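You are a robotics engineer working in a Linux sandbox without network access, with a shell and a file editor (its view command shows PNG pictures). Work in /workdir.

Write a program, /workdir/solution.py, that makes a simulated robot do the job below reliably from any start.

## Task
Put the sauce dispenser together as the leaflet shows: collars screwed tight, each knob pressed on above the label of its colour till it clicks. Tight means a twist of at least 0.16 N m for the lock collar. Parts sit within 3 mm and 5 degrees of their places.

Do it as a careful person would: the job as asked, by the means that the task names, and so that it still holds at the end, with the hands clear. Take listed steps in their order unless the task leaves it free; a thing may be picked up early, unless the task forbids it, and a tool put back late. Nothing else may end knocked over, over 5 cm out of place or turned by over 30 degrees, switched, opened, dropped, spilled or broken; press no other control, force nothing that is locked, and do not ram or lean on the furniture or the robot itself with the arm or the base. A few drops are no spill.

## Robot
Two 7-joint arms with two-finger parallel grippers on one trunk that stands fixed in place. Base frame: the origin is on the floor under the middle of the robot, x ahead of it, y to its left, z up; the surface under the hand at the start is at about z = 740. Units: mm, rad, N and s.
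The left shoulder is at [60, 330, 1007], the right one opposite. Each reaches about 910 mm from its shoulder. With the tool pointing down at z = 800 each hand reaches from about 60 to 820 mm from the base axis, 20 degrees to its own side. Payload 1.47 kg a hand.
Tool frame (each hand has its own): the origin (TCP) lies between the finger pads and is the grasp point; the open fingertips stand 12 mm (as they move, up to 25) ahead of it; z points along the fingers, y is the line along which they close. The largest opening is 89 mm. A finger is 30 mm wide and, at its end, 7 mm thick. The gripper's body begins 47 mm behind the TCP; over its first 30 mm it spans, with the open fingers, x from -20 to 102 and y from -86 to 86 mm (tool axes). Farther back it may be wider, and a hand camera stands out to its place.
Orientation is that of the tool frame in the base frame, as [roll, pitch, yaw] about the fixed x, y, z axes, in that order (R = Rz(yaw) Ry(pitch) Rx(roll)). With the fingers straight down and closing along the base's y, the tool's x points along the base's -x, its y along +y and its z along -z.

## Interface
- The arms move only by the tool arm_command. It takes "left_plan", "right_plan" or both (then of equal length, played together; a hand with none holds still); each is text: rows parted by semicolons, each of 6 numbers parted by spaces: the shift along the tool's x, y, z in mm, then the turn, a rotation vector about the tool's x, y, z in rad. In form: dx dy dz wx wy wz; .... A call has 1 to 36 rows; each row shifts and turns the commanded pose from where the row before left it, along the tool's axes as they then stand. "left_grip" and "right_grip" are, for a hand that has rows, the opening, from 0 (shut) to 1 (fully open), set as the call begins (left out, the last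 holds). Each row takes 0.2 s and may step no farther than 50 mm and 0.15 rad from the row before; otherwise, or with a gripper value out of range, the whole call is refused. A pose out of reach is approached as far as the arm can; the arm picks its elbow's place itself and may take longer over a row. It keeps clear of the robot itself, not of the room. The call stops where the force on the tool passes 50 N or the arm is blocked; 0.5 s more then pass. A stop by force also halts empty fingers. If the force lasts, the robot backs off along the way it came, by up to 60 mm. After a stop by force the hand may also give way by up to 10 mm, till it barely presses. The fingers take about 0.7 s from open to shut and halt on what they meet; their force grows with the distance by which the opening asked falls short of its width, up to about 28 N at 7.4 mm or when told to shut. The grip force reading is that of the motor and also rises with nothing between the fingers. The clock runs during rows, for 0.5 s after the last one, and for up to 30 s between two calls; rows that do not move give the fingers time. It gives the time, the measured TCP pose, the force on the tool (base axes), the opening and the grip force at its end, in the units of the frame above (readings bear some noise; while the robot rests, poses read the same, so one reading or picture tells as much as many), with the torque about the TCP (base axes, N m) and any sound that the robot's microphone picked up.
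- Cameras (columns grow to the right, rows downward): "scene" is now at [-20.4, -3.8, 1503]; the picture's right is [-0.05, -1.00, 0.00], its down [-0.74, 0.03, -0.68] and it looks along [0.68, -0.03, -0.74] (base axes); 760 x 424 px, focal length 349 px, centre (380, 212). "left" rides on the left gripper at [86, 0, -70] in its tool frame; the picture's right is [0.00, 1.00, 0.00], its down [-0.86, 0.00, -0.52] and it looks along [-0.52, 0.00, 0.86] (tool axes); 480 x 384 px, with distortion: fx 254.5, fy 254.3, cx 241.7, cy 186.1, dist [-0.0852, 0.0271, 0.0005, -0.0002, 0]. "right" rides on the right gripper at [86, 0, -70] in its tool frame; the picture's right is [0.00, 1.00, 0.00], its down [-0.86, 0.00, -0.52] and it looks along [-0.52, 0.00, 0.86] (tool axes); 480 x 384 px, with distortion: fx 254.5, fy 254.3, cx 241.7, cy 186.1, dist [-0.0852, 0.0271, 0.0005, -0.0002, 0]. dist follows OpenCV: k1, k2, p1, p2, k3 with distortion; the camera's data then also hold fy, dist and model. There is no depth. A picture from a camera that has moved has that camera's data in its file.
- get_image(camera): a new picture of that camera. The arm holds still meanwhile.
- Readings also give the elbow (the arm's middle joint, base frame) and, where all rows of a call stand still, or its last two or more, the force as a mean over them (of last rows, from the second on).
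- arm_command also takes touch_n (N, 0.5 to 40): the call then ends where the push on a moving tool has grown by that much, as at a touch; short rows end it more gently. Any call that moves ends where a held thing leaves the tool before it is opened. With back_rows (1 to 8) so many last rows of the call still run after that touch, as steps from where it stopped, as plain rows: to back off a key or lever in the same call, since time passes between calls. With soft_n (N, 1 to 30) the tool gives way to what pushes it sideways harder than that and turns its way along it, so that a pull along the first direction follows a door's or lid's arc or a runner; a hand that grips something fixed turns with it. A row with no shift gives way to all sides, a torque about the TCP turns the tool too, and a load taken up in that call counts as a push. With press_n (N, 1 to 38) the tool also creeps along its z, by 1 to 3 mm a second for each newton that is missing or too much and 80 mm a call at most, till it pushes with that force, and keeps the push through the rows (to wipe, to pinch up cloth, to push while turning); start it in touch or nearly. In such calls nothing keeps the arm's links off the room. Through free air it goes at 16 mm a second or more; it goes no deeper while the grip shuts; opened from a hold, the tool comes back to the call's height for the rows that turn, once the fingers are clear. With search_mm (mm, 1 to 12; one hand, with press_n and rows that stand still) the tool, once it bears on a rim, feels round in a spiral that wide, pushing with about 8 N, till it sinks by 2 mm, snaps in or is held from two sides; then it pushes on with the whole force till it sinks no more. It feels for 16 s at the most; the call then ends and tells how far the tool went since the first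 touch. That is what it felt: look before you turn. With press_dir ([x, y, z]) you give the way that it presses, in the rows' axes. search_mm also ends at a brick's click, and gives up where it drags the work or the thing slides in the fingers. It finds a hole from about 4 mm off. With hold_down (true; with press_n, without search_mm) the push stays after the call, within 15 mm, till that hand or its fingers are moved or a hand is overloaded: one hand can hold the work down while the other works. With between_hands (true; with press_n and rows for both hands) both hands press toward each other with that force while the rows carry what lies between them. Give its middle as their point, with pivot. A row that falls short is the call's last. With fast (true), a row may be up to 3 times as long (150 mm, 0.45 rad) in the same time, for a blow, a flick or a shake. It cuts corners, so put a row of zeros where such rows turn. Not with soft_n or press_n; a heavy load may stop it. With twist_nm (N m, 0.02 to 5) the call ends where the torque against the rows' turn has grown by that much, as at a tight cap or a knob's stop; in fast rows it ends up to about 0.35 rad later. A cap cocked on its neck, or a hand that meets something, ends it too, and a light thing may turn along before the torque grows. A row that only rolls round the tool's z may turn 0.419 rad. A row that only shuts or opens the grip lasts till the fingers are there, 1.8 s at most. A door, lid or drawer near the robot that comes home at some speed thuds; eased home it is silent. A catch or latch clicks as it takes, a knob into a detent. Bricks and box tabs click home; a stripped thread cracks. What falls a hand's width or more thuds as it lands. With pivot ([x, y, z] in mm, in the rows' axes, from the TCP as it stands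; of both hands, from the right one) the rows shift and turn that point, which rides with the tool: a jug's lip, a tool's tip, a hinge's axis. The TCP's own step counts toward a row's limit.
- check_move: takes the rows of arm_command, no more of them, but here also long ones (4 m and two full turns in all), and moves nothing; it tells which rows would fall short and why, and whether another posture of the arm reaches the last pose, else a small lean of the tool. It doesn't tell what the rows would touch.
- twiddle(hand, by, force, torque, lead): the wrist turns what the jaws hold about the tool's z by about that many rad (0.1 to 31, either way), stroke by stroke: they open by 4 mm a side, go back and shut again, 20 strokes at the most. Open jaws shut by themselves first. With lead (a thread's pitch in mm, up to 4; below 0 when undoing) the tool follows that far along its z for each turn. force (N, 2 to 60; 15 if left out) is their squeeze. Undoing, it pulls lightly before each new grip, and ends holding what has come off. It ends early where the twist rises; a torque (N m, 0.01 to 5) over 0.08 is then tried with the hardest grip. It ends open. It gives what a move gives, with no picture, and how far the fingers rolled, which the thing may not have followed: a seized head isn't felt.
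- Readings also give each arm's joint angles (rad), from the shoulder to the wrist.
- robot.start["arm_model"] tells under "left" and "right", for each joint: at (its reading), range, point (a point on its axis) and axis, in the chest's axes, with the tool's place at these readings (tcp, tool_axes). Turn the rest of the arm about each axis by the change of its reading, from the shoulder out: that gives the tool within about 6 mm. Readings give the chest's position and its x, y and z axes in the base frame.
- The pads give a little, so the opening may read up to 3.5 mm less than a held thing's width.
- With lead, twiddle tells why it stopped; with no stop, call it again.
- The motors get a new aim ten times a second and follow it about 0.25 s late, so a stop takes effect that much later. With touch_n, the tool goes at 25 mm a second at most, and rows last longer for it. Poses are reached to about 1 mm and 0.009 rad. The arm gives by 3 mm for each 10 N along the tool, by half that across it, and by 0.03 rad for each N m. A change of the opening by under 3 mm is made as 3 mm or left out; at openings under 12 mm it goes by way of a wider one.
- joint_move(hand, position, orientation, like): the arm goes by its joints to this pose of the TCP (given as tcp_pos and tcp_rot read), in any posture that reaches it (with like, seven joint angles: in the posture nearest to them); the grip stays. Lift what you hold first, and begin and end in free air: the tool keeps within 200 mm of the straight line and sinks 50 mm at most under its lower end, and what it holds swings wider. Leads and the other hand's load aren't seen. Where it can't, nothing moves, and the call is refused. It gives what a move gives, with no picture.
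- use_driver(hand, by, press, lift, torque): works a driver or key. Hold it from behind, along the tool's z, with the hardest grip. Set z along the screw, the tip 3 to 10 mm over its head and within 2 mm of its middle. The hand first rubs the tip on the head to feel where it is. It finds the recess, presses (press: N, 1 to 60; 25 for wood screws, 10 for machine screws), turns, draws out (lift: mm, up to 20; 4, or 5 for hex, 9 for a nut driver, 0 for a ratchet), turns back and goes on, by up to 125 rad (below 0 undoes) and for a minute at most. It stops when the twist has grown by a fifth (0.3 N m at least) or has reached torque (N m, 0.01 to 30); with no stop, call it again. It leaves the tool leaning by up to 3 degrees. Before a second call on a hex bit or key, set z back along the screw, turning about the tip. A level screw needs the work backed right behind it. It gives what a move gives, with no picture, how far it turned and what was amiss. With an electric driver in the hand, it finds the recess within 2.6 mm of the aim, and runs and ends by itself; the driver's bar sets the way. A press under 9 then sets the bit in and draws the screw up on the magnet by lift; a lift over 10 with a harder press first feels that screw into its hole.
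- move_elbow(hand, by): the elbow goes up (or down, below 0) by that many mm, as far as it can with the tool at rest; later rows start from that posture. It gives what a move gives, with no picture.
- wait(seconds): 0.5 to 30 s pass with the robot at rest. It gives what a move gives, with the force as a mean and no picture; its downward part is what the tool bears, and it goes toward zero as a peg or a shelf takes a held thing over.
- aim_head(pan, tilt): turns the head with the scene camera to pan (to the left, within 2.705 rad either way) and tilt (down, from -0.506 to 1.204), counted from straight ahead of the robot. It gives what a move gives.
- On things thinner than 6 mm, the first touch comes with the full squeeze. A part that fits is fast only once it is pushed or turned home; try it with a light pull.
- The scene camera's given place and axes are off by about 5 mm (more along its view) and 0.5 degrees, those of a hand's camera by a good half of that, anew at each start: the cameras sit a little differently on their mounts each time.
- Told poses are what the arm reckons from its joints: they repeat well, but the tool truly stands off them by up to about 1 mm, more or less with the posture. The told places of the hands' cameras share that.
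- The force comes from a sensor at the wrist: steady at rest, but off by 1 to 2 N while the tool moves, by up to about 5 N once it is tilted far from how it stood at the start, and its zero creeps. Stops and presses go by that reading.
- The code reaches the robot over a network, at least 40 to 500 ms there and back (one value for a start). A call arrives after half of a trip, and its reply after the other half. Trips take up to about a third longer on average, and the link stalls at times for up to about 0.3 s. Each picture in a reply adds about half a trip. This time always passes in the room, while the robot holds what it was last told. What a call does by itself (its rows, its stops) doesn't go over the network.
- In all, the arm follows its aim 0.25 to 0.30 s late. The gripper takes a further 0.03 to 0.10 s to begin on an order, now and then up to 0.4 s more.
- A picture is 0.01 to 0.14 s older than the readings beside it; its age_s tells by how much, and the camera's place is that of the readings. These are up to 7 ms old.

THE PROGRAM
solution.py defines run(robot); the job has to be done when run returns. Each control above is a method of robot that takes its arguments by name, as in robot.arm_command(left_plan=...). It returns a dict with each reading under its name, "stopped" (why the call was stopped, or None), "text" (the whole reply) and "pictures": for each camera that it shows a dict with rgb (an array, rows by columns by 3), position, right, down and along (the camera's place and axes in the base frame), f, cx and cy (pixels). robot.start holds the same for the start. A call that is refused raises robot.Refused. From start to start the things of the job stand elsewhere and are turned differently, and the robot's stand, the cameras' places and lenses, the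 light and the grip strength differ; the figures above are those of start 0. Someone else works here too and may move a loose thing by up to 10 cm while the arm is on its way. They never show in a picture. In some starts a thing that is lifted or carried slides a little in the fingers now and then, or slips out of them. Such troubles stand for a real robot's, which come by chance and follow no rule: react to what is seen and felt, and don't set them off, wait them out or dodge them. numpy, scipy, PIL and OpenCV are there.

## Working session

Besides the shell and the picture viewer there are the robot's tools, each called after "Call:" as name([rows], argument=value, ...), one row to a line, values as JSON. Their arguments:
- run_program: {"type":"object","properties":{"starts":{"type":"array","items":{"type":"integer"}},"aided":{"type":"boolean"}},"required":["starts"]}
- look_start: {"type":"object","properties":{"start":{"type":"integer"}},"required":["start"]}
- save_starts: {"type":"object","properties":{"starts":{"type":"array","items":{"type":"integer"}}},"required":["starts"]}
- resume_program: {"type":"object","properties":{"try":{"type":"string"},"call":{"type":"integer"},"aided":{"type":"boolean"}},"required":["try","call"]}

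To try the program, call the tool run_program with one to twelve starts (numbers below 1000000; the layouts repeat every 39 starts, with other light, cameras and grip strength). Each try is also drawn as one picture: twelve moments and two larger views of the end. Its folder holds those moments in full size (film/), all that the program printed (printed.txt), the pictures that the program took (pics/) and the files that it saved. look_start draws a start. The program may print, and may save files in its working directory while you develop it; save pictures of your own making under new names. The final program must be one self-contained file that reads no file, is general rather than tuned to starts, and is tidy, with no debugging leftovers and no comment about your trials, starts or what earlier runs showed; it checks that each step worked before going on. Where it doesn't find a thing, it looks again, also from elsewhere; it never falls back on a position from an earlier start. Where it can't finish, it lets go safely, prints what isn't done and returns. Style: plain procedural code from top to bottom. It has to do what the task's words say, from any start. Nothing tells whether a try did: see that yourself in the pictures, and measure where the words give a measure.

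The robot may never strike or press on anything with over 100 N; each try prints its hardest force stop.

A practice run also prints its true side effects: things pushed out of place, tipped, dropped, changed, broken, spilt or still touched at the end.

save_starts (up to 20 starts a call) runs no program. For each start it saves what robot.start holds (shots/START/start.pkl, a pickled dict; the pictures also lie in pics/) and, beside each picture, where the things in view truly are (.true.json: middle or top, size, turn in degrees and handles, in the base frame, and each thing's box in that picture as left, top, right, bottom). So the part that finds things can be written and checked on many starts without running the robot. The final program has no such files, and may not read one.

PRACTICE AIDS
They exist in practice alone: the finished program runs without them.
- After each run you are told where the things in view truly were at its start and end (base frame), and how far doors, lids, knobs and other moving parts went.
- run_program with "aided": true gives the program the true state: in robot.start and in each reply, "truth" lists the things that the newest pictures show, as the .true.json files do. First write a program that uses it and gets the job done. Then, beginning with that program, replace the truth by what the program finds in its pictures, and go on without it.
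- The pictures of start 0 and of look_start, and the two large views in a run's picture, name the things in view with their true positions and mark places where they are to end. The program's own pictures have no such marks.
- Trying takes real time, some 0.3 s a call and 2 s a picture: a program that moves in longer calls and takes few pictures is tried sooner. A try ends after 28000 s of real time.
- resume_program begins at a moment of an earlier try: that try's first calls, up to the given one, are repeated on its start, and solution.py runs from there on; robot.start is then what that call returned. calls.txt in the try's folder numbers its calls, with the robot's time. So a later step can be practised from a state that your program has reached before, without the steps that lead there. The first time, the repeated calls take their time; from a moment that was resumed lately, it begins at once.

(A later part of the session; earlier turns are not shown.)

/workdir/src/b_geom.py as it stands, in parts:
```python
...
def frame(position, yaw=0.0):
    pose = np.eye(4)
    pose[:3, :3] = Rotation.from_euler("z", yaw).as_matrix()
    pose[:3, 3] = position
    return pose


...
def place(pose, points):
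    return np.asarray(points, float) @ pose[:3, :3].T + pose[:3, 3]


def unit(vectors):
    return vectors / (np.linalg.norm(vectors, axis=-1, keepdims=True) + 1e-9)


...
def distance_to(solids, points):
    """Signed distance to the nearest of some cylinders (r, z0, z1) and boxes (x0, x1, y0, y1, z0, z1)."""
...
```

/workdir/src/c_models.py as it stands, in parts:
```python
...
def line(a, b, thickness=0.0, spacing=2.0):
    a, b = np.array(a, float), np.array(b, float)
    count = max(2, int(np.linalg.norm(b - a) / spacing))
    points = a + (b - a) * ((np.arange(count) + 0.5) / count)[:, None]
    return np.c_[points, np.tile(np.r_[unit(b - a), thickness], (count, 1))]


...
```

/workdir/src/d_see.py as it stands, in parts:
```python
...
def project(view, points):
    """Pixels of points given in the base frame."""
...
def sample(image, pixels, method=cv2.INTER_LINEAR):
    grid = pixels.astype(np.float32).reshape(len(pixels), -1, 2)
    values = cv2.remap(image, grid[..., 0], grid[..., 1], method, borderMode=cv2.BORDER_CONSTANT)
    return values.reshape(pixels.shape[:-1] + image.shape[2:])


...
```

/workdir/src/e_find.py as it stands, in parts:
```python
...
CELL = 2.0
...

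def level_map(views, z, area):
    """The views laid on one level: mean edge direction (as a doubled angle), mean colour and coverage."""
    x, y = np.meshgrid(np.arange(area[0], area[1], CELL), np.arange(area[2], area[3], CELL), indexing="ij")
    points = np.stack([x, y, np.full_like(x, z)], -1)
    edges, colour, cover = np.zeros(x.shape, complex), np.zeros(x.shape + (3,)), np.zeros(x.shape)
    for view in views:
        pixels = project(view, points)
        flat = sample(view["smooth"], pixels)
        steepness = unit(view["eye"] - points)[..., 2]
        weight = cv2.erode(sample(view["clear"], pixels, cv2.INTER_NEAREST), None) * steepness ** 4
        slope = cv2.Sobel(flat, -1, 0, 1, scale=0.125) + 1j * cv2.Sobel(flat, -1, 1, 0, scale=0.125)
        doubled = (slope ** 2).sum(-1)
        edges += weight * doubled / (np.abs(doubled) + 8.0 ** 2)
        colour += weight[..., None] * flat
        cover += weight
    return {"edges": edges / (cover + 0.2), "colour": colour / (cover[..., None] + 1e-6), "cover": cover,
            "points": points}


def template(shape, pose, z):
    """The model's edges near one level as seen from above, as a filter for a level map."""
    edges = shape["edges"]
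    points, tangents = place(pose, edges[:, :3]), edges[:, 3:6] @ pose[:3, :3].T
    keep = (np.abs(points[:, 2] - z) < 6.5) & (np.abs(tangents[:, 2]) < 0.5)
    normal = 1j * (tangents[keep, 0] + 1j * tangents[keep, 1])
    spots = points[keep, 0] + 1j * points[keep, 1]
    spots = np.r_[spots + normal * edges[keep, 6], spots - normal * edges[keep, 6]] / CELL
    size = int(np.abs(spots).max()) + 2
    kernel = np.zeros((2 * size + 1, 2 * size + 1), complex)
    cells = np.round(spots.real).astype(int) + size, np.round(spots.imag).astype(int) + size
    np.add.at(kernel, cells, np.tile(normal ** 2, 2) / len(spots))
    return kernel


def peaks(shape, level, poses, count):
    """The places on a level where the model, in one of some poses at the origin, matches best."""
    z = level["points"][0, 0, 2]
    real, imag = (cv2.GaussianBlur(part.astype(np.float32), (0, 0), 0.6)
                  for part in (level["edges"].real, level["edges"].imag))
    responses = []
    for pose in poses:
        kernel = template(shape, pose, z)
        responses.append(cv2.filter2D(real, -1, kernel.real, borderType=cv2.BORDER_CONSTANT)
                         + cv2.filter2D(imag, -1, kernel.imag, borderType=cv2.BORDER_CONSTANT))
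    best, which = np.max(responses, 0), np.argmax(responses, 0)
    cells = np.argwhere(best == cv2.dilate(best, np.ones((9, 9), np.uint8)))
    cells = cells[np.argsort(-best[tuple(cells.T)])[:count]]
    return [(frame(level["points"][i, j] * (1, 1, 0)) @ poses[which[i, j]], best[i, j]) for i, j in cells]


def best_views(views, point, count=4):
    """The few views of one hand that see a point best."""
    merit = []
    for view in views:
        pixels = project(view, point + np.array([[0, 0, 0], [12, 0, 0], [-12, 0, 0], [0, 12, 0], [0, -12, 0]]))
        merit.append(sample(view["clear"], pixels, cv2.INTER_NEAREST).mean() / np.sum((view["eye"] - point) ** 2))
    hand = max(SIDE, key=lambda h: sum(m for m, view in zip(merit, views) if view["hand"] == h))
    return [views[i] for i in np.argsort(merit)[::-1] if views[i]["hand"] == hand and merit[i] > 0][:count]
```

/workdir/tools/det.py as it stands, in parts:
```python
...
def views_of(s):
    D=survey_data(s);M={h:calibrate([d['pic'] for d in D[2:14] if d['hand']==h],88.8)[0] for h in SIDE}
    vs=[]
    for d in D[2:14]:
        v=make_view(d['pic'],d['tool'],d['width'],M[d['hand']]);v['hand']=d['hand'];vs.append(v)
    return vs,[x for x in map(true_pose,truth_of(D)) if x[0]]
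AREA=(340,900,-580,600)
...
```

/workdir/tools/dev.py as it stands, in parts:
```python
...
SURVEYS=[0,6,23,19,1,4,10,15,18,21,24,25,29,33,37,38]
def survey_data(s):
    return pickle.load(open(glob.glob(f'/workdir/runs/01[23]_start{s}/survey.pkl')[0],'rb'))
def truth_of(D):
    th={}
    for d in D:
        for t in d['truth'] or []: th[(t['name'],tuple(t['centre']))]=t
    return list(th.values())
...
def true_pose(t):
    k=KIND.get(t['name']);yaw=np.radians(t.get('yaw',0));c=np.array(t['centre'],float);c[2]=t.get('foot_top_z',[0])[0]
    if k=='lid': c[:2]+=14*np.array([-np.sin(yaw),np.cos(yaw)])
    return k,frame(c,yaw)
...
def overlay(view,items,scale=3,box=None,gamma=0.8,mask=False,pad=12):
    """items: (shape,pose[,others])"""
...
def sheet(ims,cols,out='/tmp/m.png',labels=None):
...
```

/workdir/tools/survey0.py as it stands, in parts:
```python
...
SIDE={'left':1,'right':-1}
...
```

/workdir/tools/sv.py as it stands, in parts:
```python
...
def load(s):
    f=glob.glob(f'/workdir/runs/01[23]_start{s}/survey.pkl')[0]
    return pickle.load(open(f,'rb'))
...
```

View /tmp/m.png

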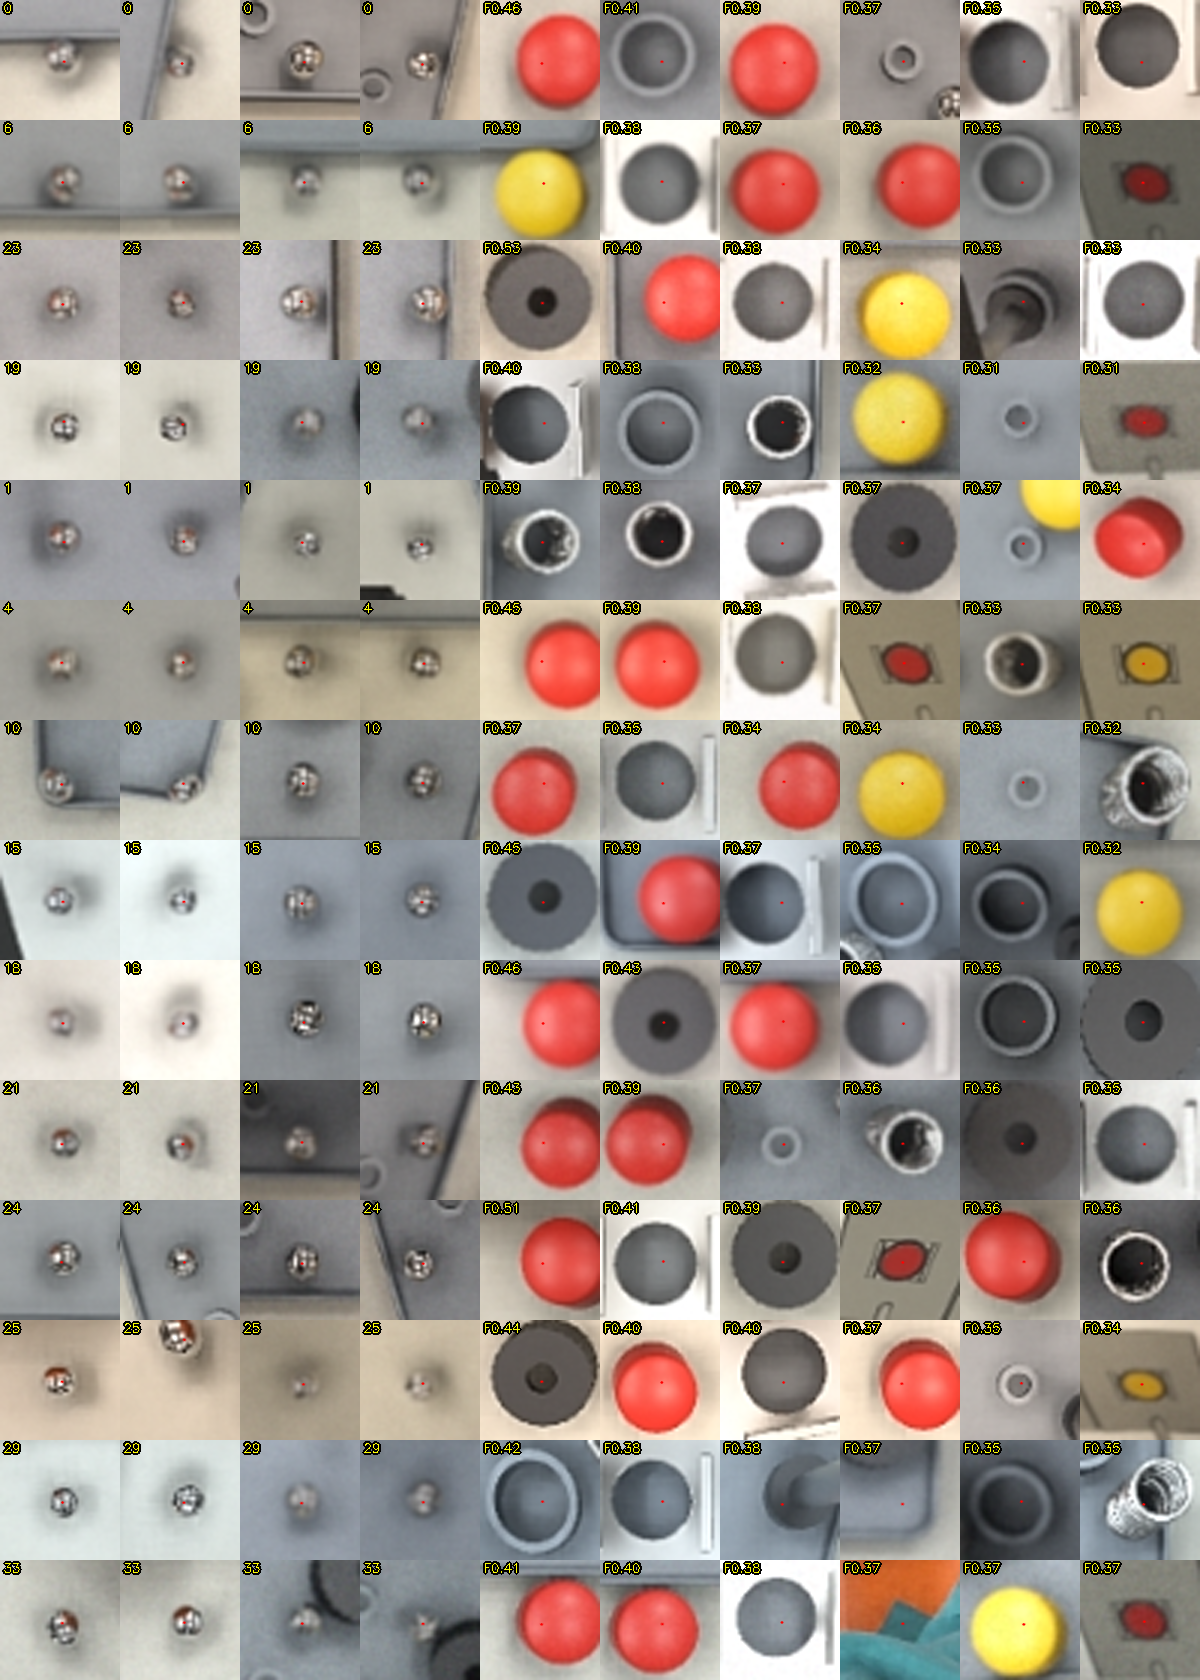

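```bash
cd /workdir && cat > /tmp/f.py <<'E'
import sys;sys.path.insert(0,'/workdir/tools')
from det import *
import json
# ball / collar / knob distance to tray rims in all layouts, and what stands on holders
rows=[]
for s in range(39):
    th={}
    for c in ('scene','left','right'):
        for t in json.load(open(f'/workdir/shots/{s}/pics/000_{c}.true.json'))['things']: th[(t['name'],tuple(t['centre']))]=t
    tr=[true_pose(t) for t in th.values()];trays=[T for k,T in tr if k=='tray']
    o=[]
    for k,T in tr:
        if k in('ball',) and trays:
            Y=min(trays,key=lambda U:np.linalg.norm(U[:2,3]-T[:2,3]));p=place(np.linalg.inv(Y),T[:3,3])
            a,b=110-abs(p[0]),140-abs(p[1])
            if -25<min(a,b)<25: o.append(f'({a:.0f},{b:.0f} z{T[2,3]:.0f})')
            elif T[2,3] not in(740,744): o.append(f'ring[{p[0]:.0f},{p[1]:.0f}]')
    rows.append(f'{s}:'+''.join(o))
print(' '.join(r for r in rows if not r.endswith(':')))
ims=[]
for s in (1,15,24):
    vs,tr=views_of(s);L=level_map(vs,750,AREA)
    ims.append(L['colour'][::-1,::-1,::-1].astype(np.uint8))
    x=L['points'];H=np.zeros(x.shape[:2])
    for z in range(750,940,20):
        P=x.copy();P[...,2]=z;a=np.zeros(H.shape);n=np.zeros(H.shape)
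        for v in vs:
            px=project(v,P);c=sample(v['smooth'],px);ok=sample(v['clear'],px,cv2.INTER_NEAREST)
            white=np.median(v['smooth'][v['smooth'].sum(2)>np.percentile(v['smooth'].sum(2),70)],0);c=c/white
            a+=ok*((c.max(2)-c.min(2))>0.33*c.max(2));n+=ok
        H[(n>=2)&(a>.8*n)]=z-730
    ims.append(cv2.applyColorMap((H[::-1,::-1]*1.2).astype(np.uint8),cv2.COLORMAP_TURBO))
sheet([cv2.resize(i,None,fx=1.3,fy=1.3) for i in ims],2)
E
python3 /tmp/f.py
```

```text
0:(99,15 z744) 5:(98,-11 z740) 6:(106,-13 z740) 8:(81,13 z744) 11:(70,-25 z740) 12:(87,16 z744) 17:ring[-573,-194] 24:(105,17 z744) 34:(89,13 z739) 37:ring[477,-95]
```

View /tmp/m.png

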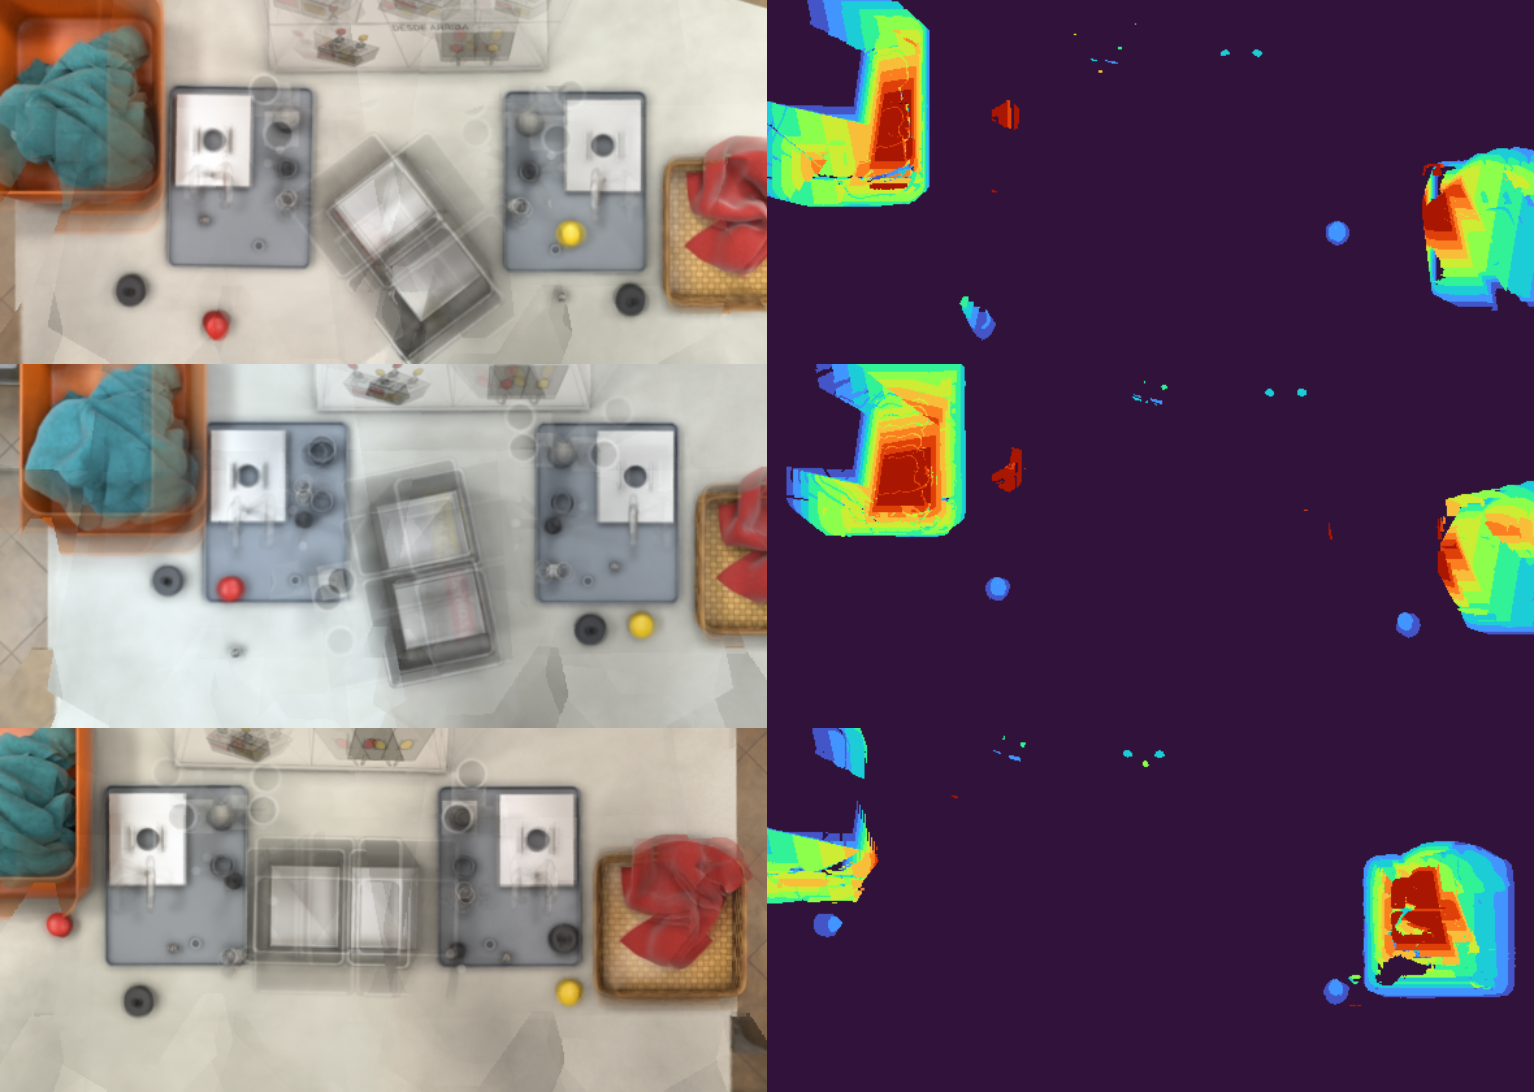

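```bash
cd /workdir && python3 - <<'E'
p='src/e_find.py';s=open(p).read()
a=s.index('def level_map');b=s.index('def template')
s=s[:a]+'''def grid(area, z):
    x, y = np.meshgrid(np.arange(area[0], area[1], CELL), np.arange(area[2], area[3], CELL), indexing="ij")
    return np.stack([x, y, np.full_like(x, z)], -1)


def level_map(views, area, z):
    """The views laid on one level: their mean edge direction, as a doubled angle, and mean edge strength."""
    points = grid(area, z)
    edges, busy, cover = np.zeros(points.shape[:2], complex), np.zeros(points.shape[:2]), 0.2
    for view in views:
        pixels = project(view, points)
        flat = sample(view["smooth"], pixels)
        steepness = unit(view["eye"] - points)[..., 2]
        weight = cv2.erode(sample(view["clear"], pixels, cv2.INTER_NEAREST), None) * steepness ** 4
        slope = cv2.Sobel(flat, -1, 0, 1, scale=0.125) + 1j * cv2.Sobel(flat, -1, 1, 0, scale=0.125)
        doubled = (slope ** 2).sum(-1)
        doubled *= weight / (np.abs(doubled) + 8.0 ** 2)
        edges, busy, cover = edges + doubled, busy + np.abs(doubled), cover + weight
    return edges / cover, busy / cover


'''+s[b:]
a=s.index('def peaks');b=s.index('def best_views')
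s=s[:a]+'''def blurred(values, sigma):
    return cv2.GaussianBlur(values.astype(np.float32), (0, 0), sigma)


def peaks(responses, area, poses, count):
    """The strongest local maxima of response maps, one map for each of some poses at the origin."""
    best, which = np.max(responses, 0), np.argmax(responses, 0)
    cells = np.argwhere((best == cv2.dilate(best, np.ones((9, 9), np.uint8))) & (best > 0.05))
    cells = cells[np.argsort(-best[tuple(cells.T)])[:count]]
    return [frame((area[0] + CELL * i, area[2] + CELL * j, 0)) @ poses[which[i, j]] for i, j in cells]


def likely_poses(shape, views, area, poses, levels, count):
    """Where a model, in one of some poses at the origin, matches the edges on some levels best."""
    responses = np.zeros((len(poses),) + grid(area, 0).shape[:2], np.float32)
    for z in levels:
        edges, _ = level_map(views, area, z)
        real, imag = blurred(edges.real, 0.6), blurred(edges.imag, 0.6)
        for response, pose in zip(responses, poses):
            kernel = template(shape, pose, z)
            response += cv2.filter2D(real, -1, kernel.real, borderType=cv2.BORDER_CONSTANT)
            response += cv2.filter2D(imag, -1, kernel.imag, borderType=cv2.BORDER_CONSTANT)
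    return peaks(responses, area, poses, count)


def likely_balls(views, area, z, count):
    """A mirror ball is a small patch with edges of all directions."""
    edges, busy = level_map(views, area, z + 8)
    mottled = blurred(busy, 2) - np.hypot(blurred(edges.real, 2), blurred(edges.imag, 2))
    return peaks([mottled - 0.8 * blurred(mottled, 6)], area, [frame((0, 0, z))], count)


def ball_likeness(views, centre):
    """How much more mottled the pictures are inside a ball's outline than round it."""
    ratios = []
    for view in views:
        towards = unit(view["eye"] - centre)
        u = unit(np.cross(towards, (1, 0, 0)))
        flat = np.stack(np.meshgrid(*[np.arange(-15, 15.1, 0.75)] * 2), -1)
        pixels = project(view, centre + flat @ np.array([u, np.cross(towards, u)]))
        patch, radius = np.log(sample(view["smooth"], pixels).mean(-1) + 20), np.linalg.norm(flat, axis=-1)
        detail = np.abs(blurred(patch, 1) - blurred(patch, 3))
        clear = sample(view["clear"], pixels, cv2.INTER_NEAREST) > 0
        if clear[radius < 7].mean() > 0.8:
            inner = np.median(detail[radius < 6]) if True else 0
            ratios.append(np.log((inner + 0.004) / (np.median(detail[(radius > 11.5) & clear]) + 0.004)))
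    return float(np.mean(ratios)) if ratios else 0.0


'''+s[b:]
open(p,'w').write(s)
E
cat > /tmp/f.py <<'E'
import sys;sys.path.insert(0,'/workdir/tools')
from det import *
LEV={'barrel':(853,),'spring':(781,),'plunger':(753,837),'collar':(759,),'red':(759,),'ball':None}
def job(s):
    V,tr=views_of(s);out=[];mid=np.mean([T[1,3] for k,T in tr if k=='tray'])
    for h in SIDE:
        vs=[v for v in V if v['hand']==h];area=(340,880,mid,620) if h=='left' else (340,880,-600,mid)
        for k,lv in LEV.items():
            C=likely_balls(vs,area,742,25) if k=='ball' else likely_poses(MODELS[k],vs,area,[frame((0,0,742))],lv,8)
            for rank,T in enumerate(C):
                bv=best_views(vs,place(T,[0,0,15]))
                if not bv: continue
                sh=MODELS[k]
                T,q=fit(sh,T,bv,[2,2,1.5,0,0,.4 if k=='barrel' else 0],span=4)
                d=min([(np.hypot(*(T-U)[:2,3]),kk) for kk,U in tr if kk==k or (k=='red' and kk=='yellow')])[0]
                near=min([(float(distance_to(MODELS[kk]['solids'] or [(1,0,1)],place(np.linalg.inv(U),T[:3,3])*[1,1,0]+[0,0,5])),kk) for kk,U in tr if kk!=k and kk!='tray' and not(k=='red' and kk=='yellow')])
                extra=ball_likeness(bv,place(T,[0,0,8])) if k=='ball' else 0
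                out.append((s,k,rank,q,d,T,near,extra,h))
    return out
import multiprocessing as mp
with mp.Pool(2) as p: O=sum(p.map(job,SURVEYS),[])
pickle.dump(O,open('/tmp/cands.pkl','wb'))
for k in LEV:
    tp=[o for o in O if o[1]==k and o[4]<6];fp=[o for o in O if o[1]==k and o[4]>=12 and o[6][0]>3]
    print(k,'found',len({(o[0],o[8]) for o in tp}),'ranks',sorted(o[2] for o in tp)[-6:],'q true',np.sort([o[3] for o in tp])[[0,1,2,3,15]],'false',np.sort([o[3] for o in fp])[-5:],'err',np.max([o[4] for o in tp]).round(1))
    if k=='ball': print(np.sort([o[7] for o in tp]),np.sort([o[7] for o in fp])[-25:])
ims=[];lab=[];VV={}
for k in LEV:
    fp=sorted([o for o in O if o[1]==k and o[4]>=12 and o[6][0]>3],key=lambda o:-o[3]-o[7]*5)[:20 if k=='ball' else 5]
    tp=sorted([o for o in O if o[1]==k and o[4]<6],key=lambda o:o[3]+o[7]*5)[:10 if k=='ball' else 5]
    for o in tp+fp:
        if o[0] not in VV: VV[o[0]]=views_of(o[0])[0]
        v=best_views([v for v in VV[o[0]] if v['hand']==o[8]],o[5][:3,3],1)[0]
        ims.append(overlay(v,[({'edges':MODELS[k]['edges'][::6],'solids':MODELS[k]['solids']},o[5])],*((3,48) if k=='ball' else (2,72)),1));lab.append('%s%d %.2f %.2f'%('TF'[int(o[4]>6)],o[0],o[3],o[7]))
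sheet(ims,10,labels=lab)
E
time python3 /tmp/f.py
```

```text
barrel found 32 ranks [0, 0, 0, 0, 0, 0] q true [0.46 0.46 0.47 0.47 0.52] false [0.24 0.24 0.25 0.26 0.27] err 1.3
spring found 32 ranks [0, 0, 0, 0, 1, 1] q true [0.36 0.44 0.44 0.45 0.52] false [0.28 0.29 0.29 0.31 0.32] err 1.7
plunger found 32 ranks [0, 0, 0, 0, 0, 0] q true [0.39 0.42 0.45 0.48 0.52] false [0.29 0.3  0.3  0.32 0.35] err 1.6
collar found 32 ranks [0, 0, 0, 0, 0, 0] q true [0.6  0.61 0.61 0.63 0.76] false [0.32 0.33 0.35 0.42 0.53] err 1.9
red found 31 ranks [1, 1, 2, 2, 2, 2] q true [0.37 0.58 0.59 0.61 0.69] false [0.48 0.48 0.5  0.52 0.6 ] err 5.8
ball found 24 ranks [8, 8, 8, 9, 12, 15] q true [0.28 0.32 0.33 0.35 0.41] false [0.6  0.6  0.62 0.65 0.65] err 6.0
[0.74 0.88 1.   1.05 1.06 1.08 1.1  1.19 1.19 1.21 1.21 1.22 1.28 1.28 1.33 1.36 1.39 1.44 1.47 1.47 1.52 1.53 1.55 1.55 1.67 1.74 1.78 1.78] [1.57 1.61 1.64 1.64 1.66 1.66 1.67 1.68 1.68 1.7  1.73 1.74 1.75 1.77 1.77 1.77 1.79 1.8  1.82 1.86 1.88 1.88 1.9  1.91 1.96]
real	0m46.691s
user	1m23.830s
sys	0m3.255s
```

View /tmp/m.png

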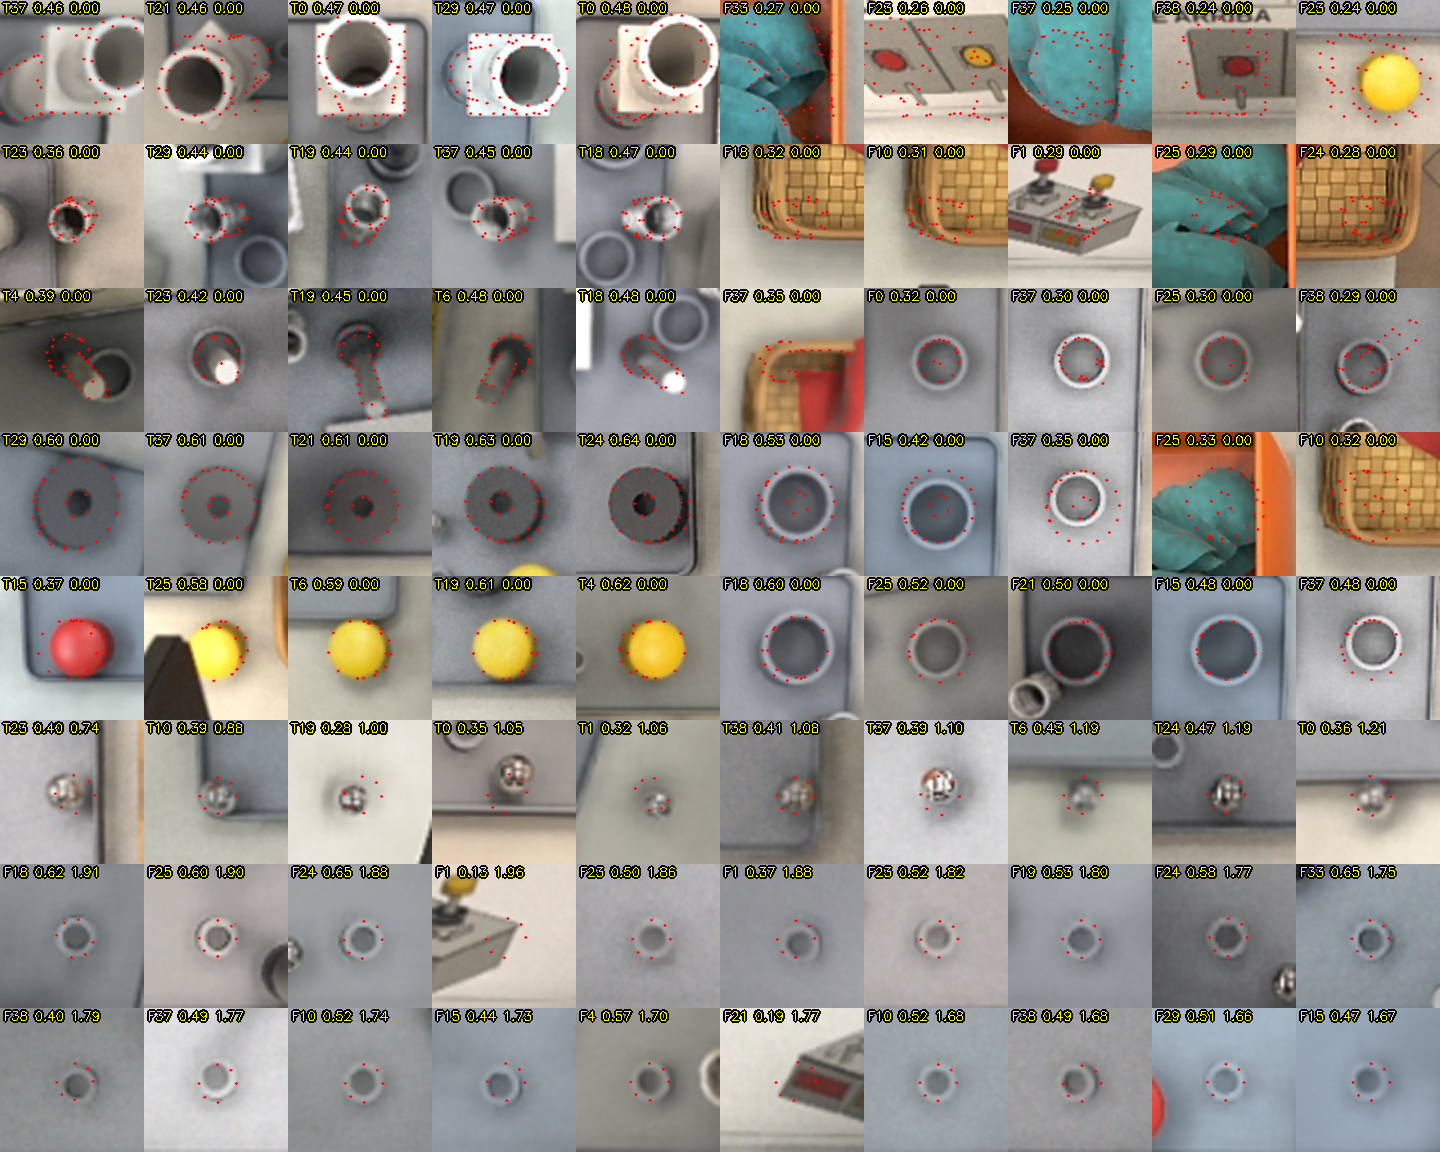

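```bash
cd /workdir && cat > /tmp/g.py <<'E'
import sys;sys.path.insert(0,'/workdir/tools')
from det import *
O=pickle.load(open('/tmp/cands.pkl','rb'))
for s in SURVEYS[:8]:
    tr=[x for x in map(true_pose,truth_of(survey_data(s))) if x[0]=='tray']
    for o in O:
        if o[0]==s and ((o[1]=='ball' and o[3]>.4 and o[4]>12 and o[6][0]>3) or (o[1]=='red' and o[3]>.4 and o[4]>12 and o[6][0]>3)):
            Y=min([T for k,T in tr],key=lambda U:np.linalg.norm(U[:2,3]-o[5][:2,3]));print(o[1][0],o[8][0],np.round(place(np.linalg.inv(Y),o[5][:3,3])[:2]),end=' ')
print()
def ballmap(views,area,z):
    P=grid(area,z+8);maps=[]
    for view in views:
        light=np.log(view["rgb"].mean(-1)+30)
        detail=blurred(np.abs(blurred(light,0.7)-blurred(light,2)),1.2)
        px=project(view,P);steep=unit(view['eye']-P)[...,2]
        ok=(sample(view['clear'],px,cv2.INTER_NEAREST)>0)*steep**4
        maps.append((np.log(sample(detail,px)+.006),ok))
    a=sum(m*w for m,w in maps);w=sum(w for m,w in maps)
    mean=np.exp((a+.1*np.log(.006))/(w+.1)).astype(np.float32)
    lines=[]
    for t in np.arange(0,np.pi,np.pi/12):
        k=np.zeros((17,17),np.uint8);d=np.round(8*np.array([np.cos(t),np.sin(t)])).astype(int);cv2.line(k,tuple(8-d),tuple(8+d),1)
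        lines.append(cv2.morphologyEx(mean,cv2.MORPH_OPEN,k))
    blob=mean-np.max(lines,0)
    return mean,blurred(blob,1.8)/blurred(mean,6)**PW
PW=float(sys.argv[1])
def job(s):
    V,tr=views_of(s);out=[];mid=np.mean([T[1,3] for k,T in tr if k=='tray'])
    for h in SIDE:
        vs=[v for v in V if v['hand']==h];area=(340,880,mid,620) if h=='left' else (340,880,-600,mid)
        mean,r=ballmap(vs,area,742);r=r/np.median(mean)**(1-PW);C=[]
        for T in peaks([r],area,[frame((0,0,742))],40):
            p=T[:3,3];val=r[int(round((p[0]-area[0])/2)),int(round((p[1]-area[2])/2))]
            d=min([np.hypot(*(T-U)[:2,3]) for kk,U in tr if kk=='ball'])
            near=min([float(distance_to(MODELS[kk]['solids'],place(np.linalg.inv(U),p)*[1,1,0]+[0,0,5])) for kk,U in tr if kk not in('ball','tray')])
            Y=min([U for k,U in tr if k=='tray'],key=lambda U:np.linalg.norm(U[:2,3]-p[:2]));q=place(np.linalg.inv(Y),p)
            if near>4: C.append((round(float(val),2),round(d),np.round(q[:2]).astype(int).tolist()))
        out.append((s,h,C[:4]))
    return out
import multiprocessing as mp
with mp.Pool(2) as p:
    for o in sum(p.map(job,SURVEYS),[]): print(o[0],o[1][0],' '.join(f'{v}*{d}' if d<8 else f'{v}{q}' for v,d,q in o[2]))
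E
python3 /tmp/g.py 0.5
```

```text
r l [75. 16.] b l [  32. -105.] b r [ -31. -104.] r r [-69.  10.] b r [ -29. -104.] b l [  31. -106.] b r [ -30. -105.] b l [  29. -106.] b r [ -28. -106.] b l [  30. -106.] b l [  30. -105.] b r [ -30. -104.] r l [71. 91.] b l [  31. -104.] r r [-72.  16.] b r [ -28. -104.] 
0 l 3.16[29, -104] 2.03*2 1.77[83, 10] 1.74[57, 22]
0 r 3.1[-31, -104] 2.26*1 2.17[233, 28] 1.76[243, -60]
6 l 2.32[31, -104] 1.96[55, 16] 1.8[-307, 10] 1.65[83, 8]
6 r 2.83[-31, -104] 2.24*1 1.64[-55, 16] 1.52[-79, 26]
23 l 2.82*1 2.78[-225, 176] 2.74[29, -106] 1.87[-181, 122]
23 r 3.02[-29, -106] 1.61[-167, 206] 1.55[-151, 202] 1.39[-99, 136]
19 l 3.42*5 3.12[27, -106] 2.06[67, 28] 1.9[63, 2]
19 r 2.23[-31, -104] 1.82*1 1.17[-53, 78] 1.03[293, -32]
1 l 3.07[28, -105] 2.9*2 2.28[-266, 160] 1.52[147, 214]
1 r 2.63*4 1.93[-31, -106] 1.37[197, 20] 1.29[-205, 236]
4 l 3.29*2 2.74[29, -106] 1.92[-308, -18] 1.8[59, 23]
4 r 2.71*2 1.88[-59, 24] 1.28[283, -30] 1.1[305, 2]
10 l 3.04[30, -104] 1.32[-245, 178] 1.14[67, 68] 0.99[-189, 184]
10 r 3.14*2 2.7[-31, -104] 1.98[-85, 18] 1.3[201, 24]
15 l 3.42*3 3.01[29, -104] 1.74[-321, 0] 1.65[85, 16]
15 r 3.18*2 3.03[-29, -104] 2.43[-55, 14] 2.24[-85, 14]
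18 l 2.92*3 2.55[29, -104] 1.7[67, 0] 1.09[217, -300]
18 r 3.95*1 3.74[-29, -104] 2.94[-55, 10] 2.33[-83, 18]
21 l 3.42*3 2.34[31, -106] 2.04[105, 44] 1.57[107, 84]
21 r 2.11[-85, 18] 1.65[-55, 14] 1.1[201, 24] 0.96[-247, 234]
24 l 3.48*2 3.28[28, -103] 2.14[62, 29] 2.05[-158, 73]
24 r 3.04[-29, -106] 2.26[-69, 30] 2.15*2 1.96[-75, 2]
25 l 3.66*1 3.29[-227, 174] 3.09[29, -106] 2.65[55, 18]
25 r 1.86*4 1.52[-69, 30] 1.47[-71, 2] 1.45[343, -102]
29 l 4.42*3 2.87[31, -106] 2.27[70, 30] 2.08[70, 0]
29 r 2.37*1 1.79[-28, -104] 1.34[-56, 10] 1.22[216, 23]
33 l 4.45*1 3.17[30, -106] 2.21[56, 16] 1.98[86, 10]
33 r 2.29[-29, -105] 1.6*3 1.36[290, -58] 1.05[-72, 70]
37 l 3.56*3 3.5[32, -107] 2.43[72, 1] 2.14[98, 136]
37 r 2.6*1 1.88[-85, 18] 1.5[239, -68] 1.25[197, 24]
38 l 3.53*0 2.82[29, -106] 2.32[-263, 168] 1.64[195, 194]
38 r 2.74[-31, -104] 1.88[-85, 14] 1.81[-57, 12] 1.41*2
```

```bash
cd /workdir && python3 - <<'E'
s=open('/tmp/g.py').read()
a=s.index("O=pickle");b=s.index("def ballmap")
s=s[:a]+s[b:]
a=s.index("def ballmap");b=s.index("PW=float")
s=s[:a]+'''def ballmap(views,area,z):
    P=grid(area,z+8);maps=[]
    for view in views:
        light=blurred(np.log(view["rgb"].mean(-1)+30),SG)
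        xx,yy,xy=(cv2.Sobel(light,-1,*o,scale=.25) for o in((2,0),(0,2),(1,1)))
        detail=np.abs(np.abs(xx+yy)/2-np.hypot((xx-yy)/2,xy))
        detail=blurred(detail,1.2);base=np.median(detail)
        px=project(view,P);steep=unit(view['eye']-P)[...,2]
        ok=(sample(view['clear'],px,cv2.INTER_NEAREST)>0)*steep**4
        maps.append((np.log(np.maximum(sample(detail,px),base)/base),ok))
    a=sum(m*w for m,w in maps);w=sum(w for m,w in maps)
    mean=(a/(w+.15)).astype(np.float32)
    r=np.hypot(*np.mgrid[-9:10,-9:10])*2
    k=(r<6.5)/(r<6.5).sum()-PW*((r>11)&(r<18))/((r>11)&(r<18)).sum()
    return np.ones(1),cv2.filter2D(mean,-1,k)
SG=float(sys.argv[2])
'''+s[b:]
s=s.replace("if near>4:","ins=q[0]*SIDE[h]\n            if near>4 and np.hypot(ins-30,q[1]+105)>9 and np.hypot(ins-71,q[1]-15)>22 and np.hypot(ins-71,q[1]-90)>26 and q[1]<185:")
a=s.index("with mp.Pool")
s=s[:a]+'''with mp.Pool(2) as p: O=sum(p.map(job,SURVEYS),[])
t=[max([v for v,d,q in o[2] if d<7]+[0]) for o in O];f=[max([v for v,d,q in o[2] if d>=7]+[0]) for o in O]
print('true',np.sort(t),'\\nfalse',np.sort(f)[-8:],'err',[d for o in O for v,d,q in o[2] if d<7])
for o,a,b in zip(O,t,f):
    if a<b*1.3: print(o[0],o[1][0],' '.join(f'{v}*{d}' if d<8 else f'{v}{q}' for v,d,q in o[2]))
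'''
open('/tmp/g.py','w').write(s)
E
python3 /tmp/g.py 1 0.8; python3 /tmp/g.py 1 1.2
```

```text
true [0.   1.36 1.42 1.43 1.49 1.55 1.61 1.73 1.77 1.82 1.86 1.95 1.96 1.98 1.99 2.01 2.04 2.05 2.08 2.08 2.1  2.11 2.21 2.22 2.23 2.27 2.37 2.47 2.47 2.48 2.5  2.59] 
false [1.6  1.63 1.66 1.67 1.7  1.72 1.74 1.77] err [2, 1, 2, 1, 1, 1, 3, 1, 2, 2, 2, 1, 0, 0, 1, 0, 1, 2, 1, 1, 2, 1, 1, 2, 1, 1, 1, 3, 3, 0, 1]
0 r 2.11*1 1.77[103, 132] 1.71[235, 30] 1.23[-99, 136]
6 r 1.82*1 1.49[103, 130] 1.25[-143, 176] 1.19[-103, 132]
23 r 1.49*1 1.33[-147, 180] 1.14[-197, 178] 1.12[103, 130]
1 r 1.96*2 1.72[103, 130] 1.6[-179, 182] 1.5[-129, 184]
4 r 2.08*1 1.63[-197, 182] 1.41[103, 132] 1.4[-103, 134]
21 r 1.36*1 1.19[103, -132] 1.18[-179, 180] 1.12[-103, 134]
25 r 1.86*2 1.44[-103, -134] 1.42[-143, 172] 1.41[103, 130]
29 r 1.61*1 1.37[104, 133] 1.1[-163, 176] 1.03[-113, 177]
33 r 1.55*3 1.2[102, 133] 0.96[-218, 175] 0.86[-103, 134]
37 r 1.7[103, 132] 1.36[239, 30] 1.24[103, -134] 1.16[203, 28]
38 r 1.43*1 1.1[-169, 168] 1.08[103, 130] 1.04[-119, 170]
true [0.   0.   0.   0.   1.31 1.38 1.44 1.45 1.47 1.52 1.53 1.58 1.6  1.61 1.62 1.67 1.72 1.73 1.74 1.75 1.83 1.86 1.86 1.91 1.94 1.95 1.96 2.03 2.05 2.14 2.24 2.26] 
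false [1.8  1.81 1.84 1.87 1.88 1.9  1.91 1.92] err [2, 1, 2, 1, 1, 5, 1, 2, 2, 2, 2, 2, 1, 0, 1, 1, 1, 2, 2, 3, 2, 1, 1, 1, 3, 3, 0, 1]
0 l 1.91*2 1.63[101, 134] 1.37[-103, 132] 1.26[217, 78]
0 r 1.91[103, 132] 1.79[235, 30] 1.58*1 1.36[-99, 136]
6 l 1.49[-103, 130] 1.45*2 1.43[103, 134] 1.32[-105, -134]
6 r 1.73[103, 130] 1.62*1 1.49[-101, 134] 1.44[-143, 176]
23 l 1.7[-225, 176] 1.61*1 1.45[-103, -134] 1.17[105, -134]
23 r 1.52[-147, 180] 1.38[-103, 134] 1.36[103, 130] 1.35[-197, 178]
19 l 1.95*5 1.53[103, 134] 1.38[-105, -134] 1.36[-377, -34]
19 r 1.38*1 1.32[-131, 180] 1.23[-181, 180] 1.09[-103, 134]
1 l 1.53*2 1.46[103, -133] 1.44[-266, 162] 1.42[102, 135]
1 r 1.88[103, 130] 1.75[-179, 182] 1.63[-129, 182] 1.62[-101, 134]
4 l 1.75*2 1.65[-104, -133] 1.37[104, -133] 1.27[-103, 131]
4 r 1.86*2 1.84[-197, 182] 1.67[-103, 134] 1.59[103, 132]
10 l 1.47*2 1.18[-445, 106] 1.17[101, 136] 1.07[103, 62]
10 r 1.94*2 1.8[103, 132] 1.35[-209, 172] 1.28[-159, 170]
15 l 1.86*1 1.55[167, 178] 1.48[-101, 134] 1.44[143, 184]
15 r 1.87[103, 130] 1.72*0 1.46[-161, 170] 1.31[-111, 170]
18 l 1.73*1 1.36[-443, 64] 1.27[103, 134] 1.24[-105, -134]
18 r 1.96*1 1.73[103, 132] 1.35[143, -174] 1.31[105, -132]
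21 l 1.83*1 1.57[-103, -134] 1.47[105, -134] 1.11[103, 42]
21 r 1.47[103, -132] 1.36[-179, 180] 1.34[-103, 134] 1.32[-129, 178]
24 l 2.03*2 1.81[-104, -133] 1.59[-104, 131] 1.43[-158, 73]
24 r 1.63[-187, 176] 1.6*2 1.52[101, 132] 1.41[-237, 176]
25 l 2.14*3 1.9[-103, -134] 1.76[-227, 174] 1.69[-103, 130]
25 r 1.67*2 1.65[-103, -134] 1.6[103, 130] 1.55[-143, 172]
29 r 1.63[102, 133] 1.44*1 1.33[-163, 176] 1.24[-104, 135]
33 r 1.52*3 1.49[102, 133] 1.26[-218, 175] 1.09[-105, 135]
37 l 1.74*3 1.55[102, 134] 1.42[-105, -136] 1.41[105, -132]
37 r 1.92[103, 132] 1.41[203, 28] 1.4[239, 30] 1.37[101, -134]
38 r 1.4[-169, 168] 1.32[103, 130] 1.31*1 1.29[-119, 168]
```

```bash
cd /workdir && python3 - <<'E'
import pickle,numpy as np
d=pickle.load(open('shots/1/start.pkl','rb'))
m=d['arm_model']['left']
print(m if not isinstance(m,dict) else {k:v for k,v in m.items()})
print([k for k in d])
print({k:v for k,v in d['pictures']['scene'].items() if k!='rgb'})
import json
for s in range(39):
    th={}
    for c in ('scene','left','right'):
        for t in json.load(open(f'/workdir/shots/{s}/pics/000_{c}.true.json'))['things']: th[t['name']]=t
    t=th['sauce dispenser'];print(s,t['centre'][:2],t['yaw'],end='; ')
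E
```

```text
{'at': [1.06535, -0.47962, -0.39759, 2.05547, -0.17959, 1.53153, -2.42479], 'range': [[-3.05433, 3.05433], [-2.02458, 2.05949], [-3.05433, 3.05433], [-0.05236, 3.15905], [-3.05433, 3.05433], [-1.65806, 3.10669], [-3.05433, 3.05433]], 'point': [[60.0, 330.0, 0.0], [60.0, 330.0, 0.0], [-5.5, 448.3, 259.9], [33.1, 420.6, 282.3], [302.7, 204.7, 345.8], [302.7, 204.7, 345.8], [360.2, 154.7, 249.0]], 'axis': [[0.0, 0.0, -1.0], [0.875, 0.4842, 0.0], [0.2234, -0.4037, -0.8872], [0.6403, 0.747, -0.1787], [-0.7544, 0.6554, 0.0369], [0.6559, 0.7549, -0.0003], [-0.0016, 0.0017, 1.0]], 'slides': [False, False, False, False, False, False, False], 'tcp': [360.5, 154.4, 99.2], 'tool_axes': [[-1.0, -0.0014, -0.0016], [-0.0014, 1.0, -0.0017], [0.0016, -0.0017, -1.0]]}
['stopped', 'text', 't', 'left_tcp_pos', 'left_tcp_rot', 'left_wrist_force', 'left_torque', 'left_width', 'left_grasp_force', 'left_joint angles', 'left_elbow', 'right_tcp_pos', 'right_tcp_rot', 'right_wrist_force', 'right_torque', 'right_width', 'right_grasp_force', 'right_joint angles', 'right_elbow', 'chest position', 'chest axes', 'head pan, tilt', 'pictures', 'arm_model']
{'position': array([-2.450e+01, -4.000e-01,  1.497e+03]), 'right': array([-0.0057, -1.    ,  0.    ]), 'down': array([-0.7852,  0.0045, -0.6192]), 'along': array([ 0.6192, -0.0035, -0.7852]), 'f': 290.7, 'cx': 380.0, 'cy': 212.0, 'age_s': 0.031}
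0 [669.0, -13.0] 175.0; 1 [532.0, -30.0] -142.0; 2 [554.0, -80.0] -94.0; 3 [685.0, -82.0] 166.0; 4 [612.0, 16.0] -93.0; 5 [671.0, -81.0] -13.0; 6 [672.0, 9.0] -10.0; 7 [562.0, -29.0] 145.0; 8 [640.0, 67.0] 11.0; 9 [570.0, 21.0] -93.0; 10 [605.0, -147.0] 1.0; 11 [635.0, -30.0] -90.0; 12 [620.0, 22.0] -17.0; 13 [568.0, -86.0] -31.0; 14 [583.0, -49.0] 164.0; 15 [582.0, -64.0] 12.0; 16 [544.0, -135.0] 170.0; 17 [629.0, -53.0] 165.0; 18 [697.0, -127.0] -94.0; 19 [614.0, -29.0] 99.0; 20 [679.0, -81.0] -91.0; 21 [606.0, -134.0] 166.0; 22 [687.0, 24.0] 179.0; 23 [536.0, 80.0] -170.0; 24 [622.0, 71.0] -91.0; 25 [613.0, 74.0] -22.0; 26 [617.0, -117.0] 5.0; 27 [629.0, 21.0] -86.0; 28 [654.0, -101.0] 17.0; 29 [597.0, -134.0] -16.0; 30 [683.0, -43.0] -178.0; 31 [608.0, -37.0] 169.0; 32 [682.0, -128.0] -18.0; 33 [690.0, 18.0] -172.0; 34 [580.0, -112.0] 10.0; 35 [673.0, 98.0] 180.0; 36 [580.0, 1.0] -171.0; 37 [706.0, -57.0] 12.0; 38 [572.0, -48.0] 1.0; 
```

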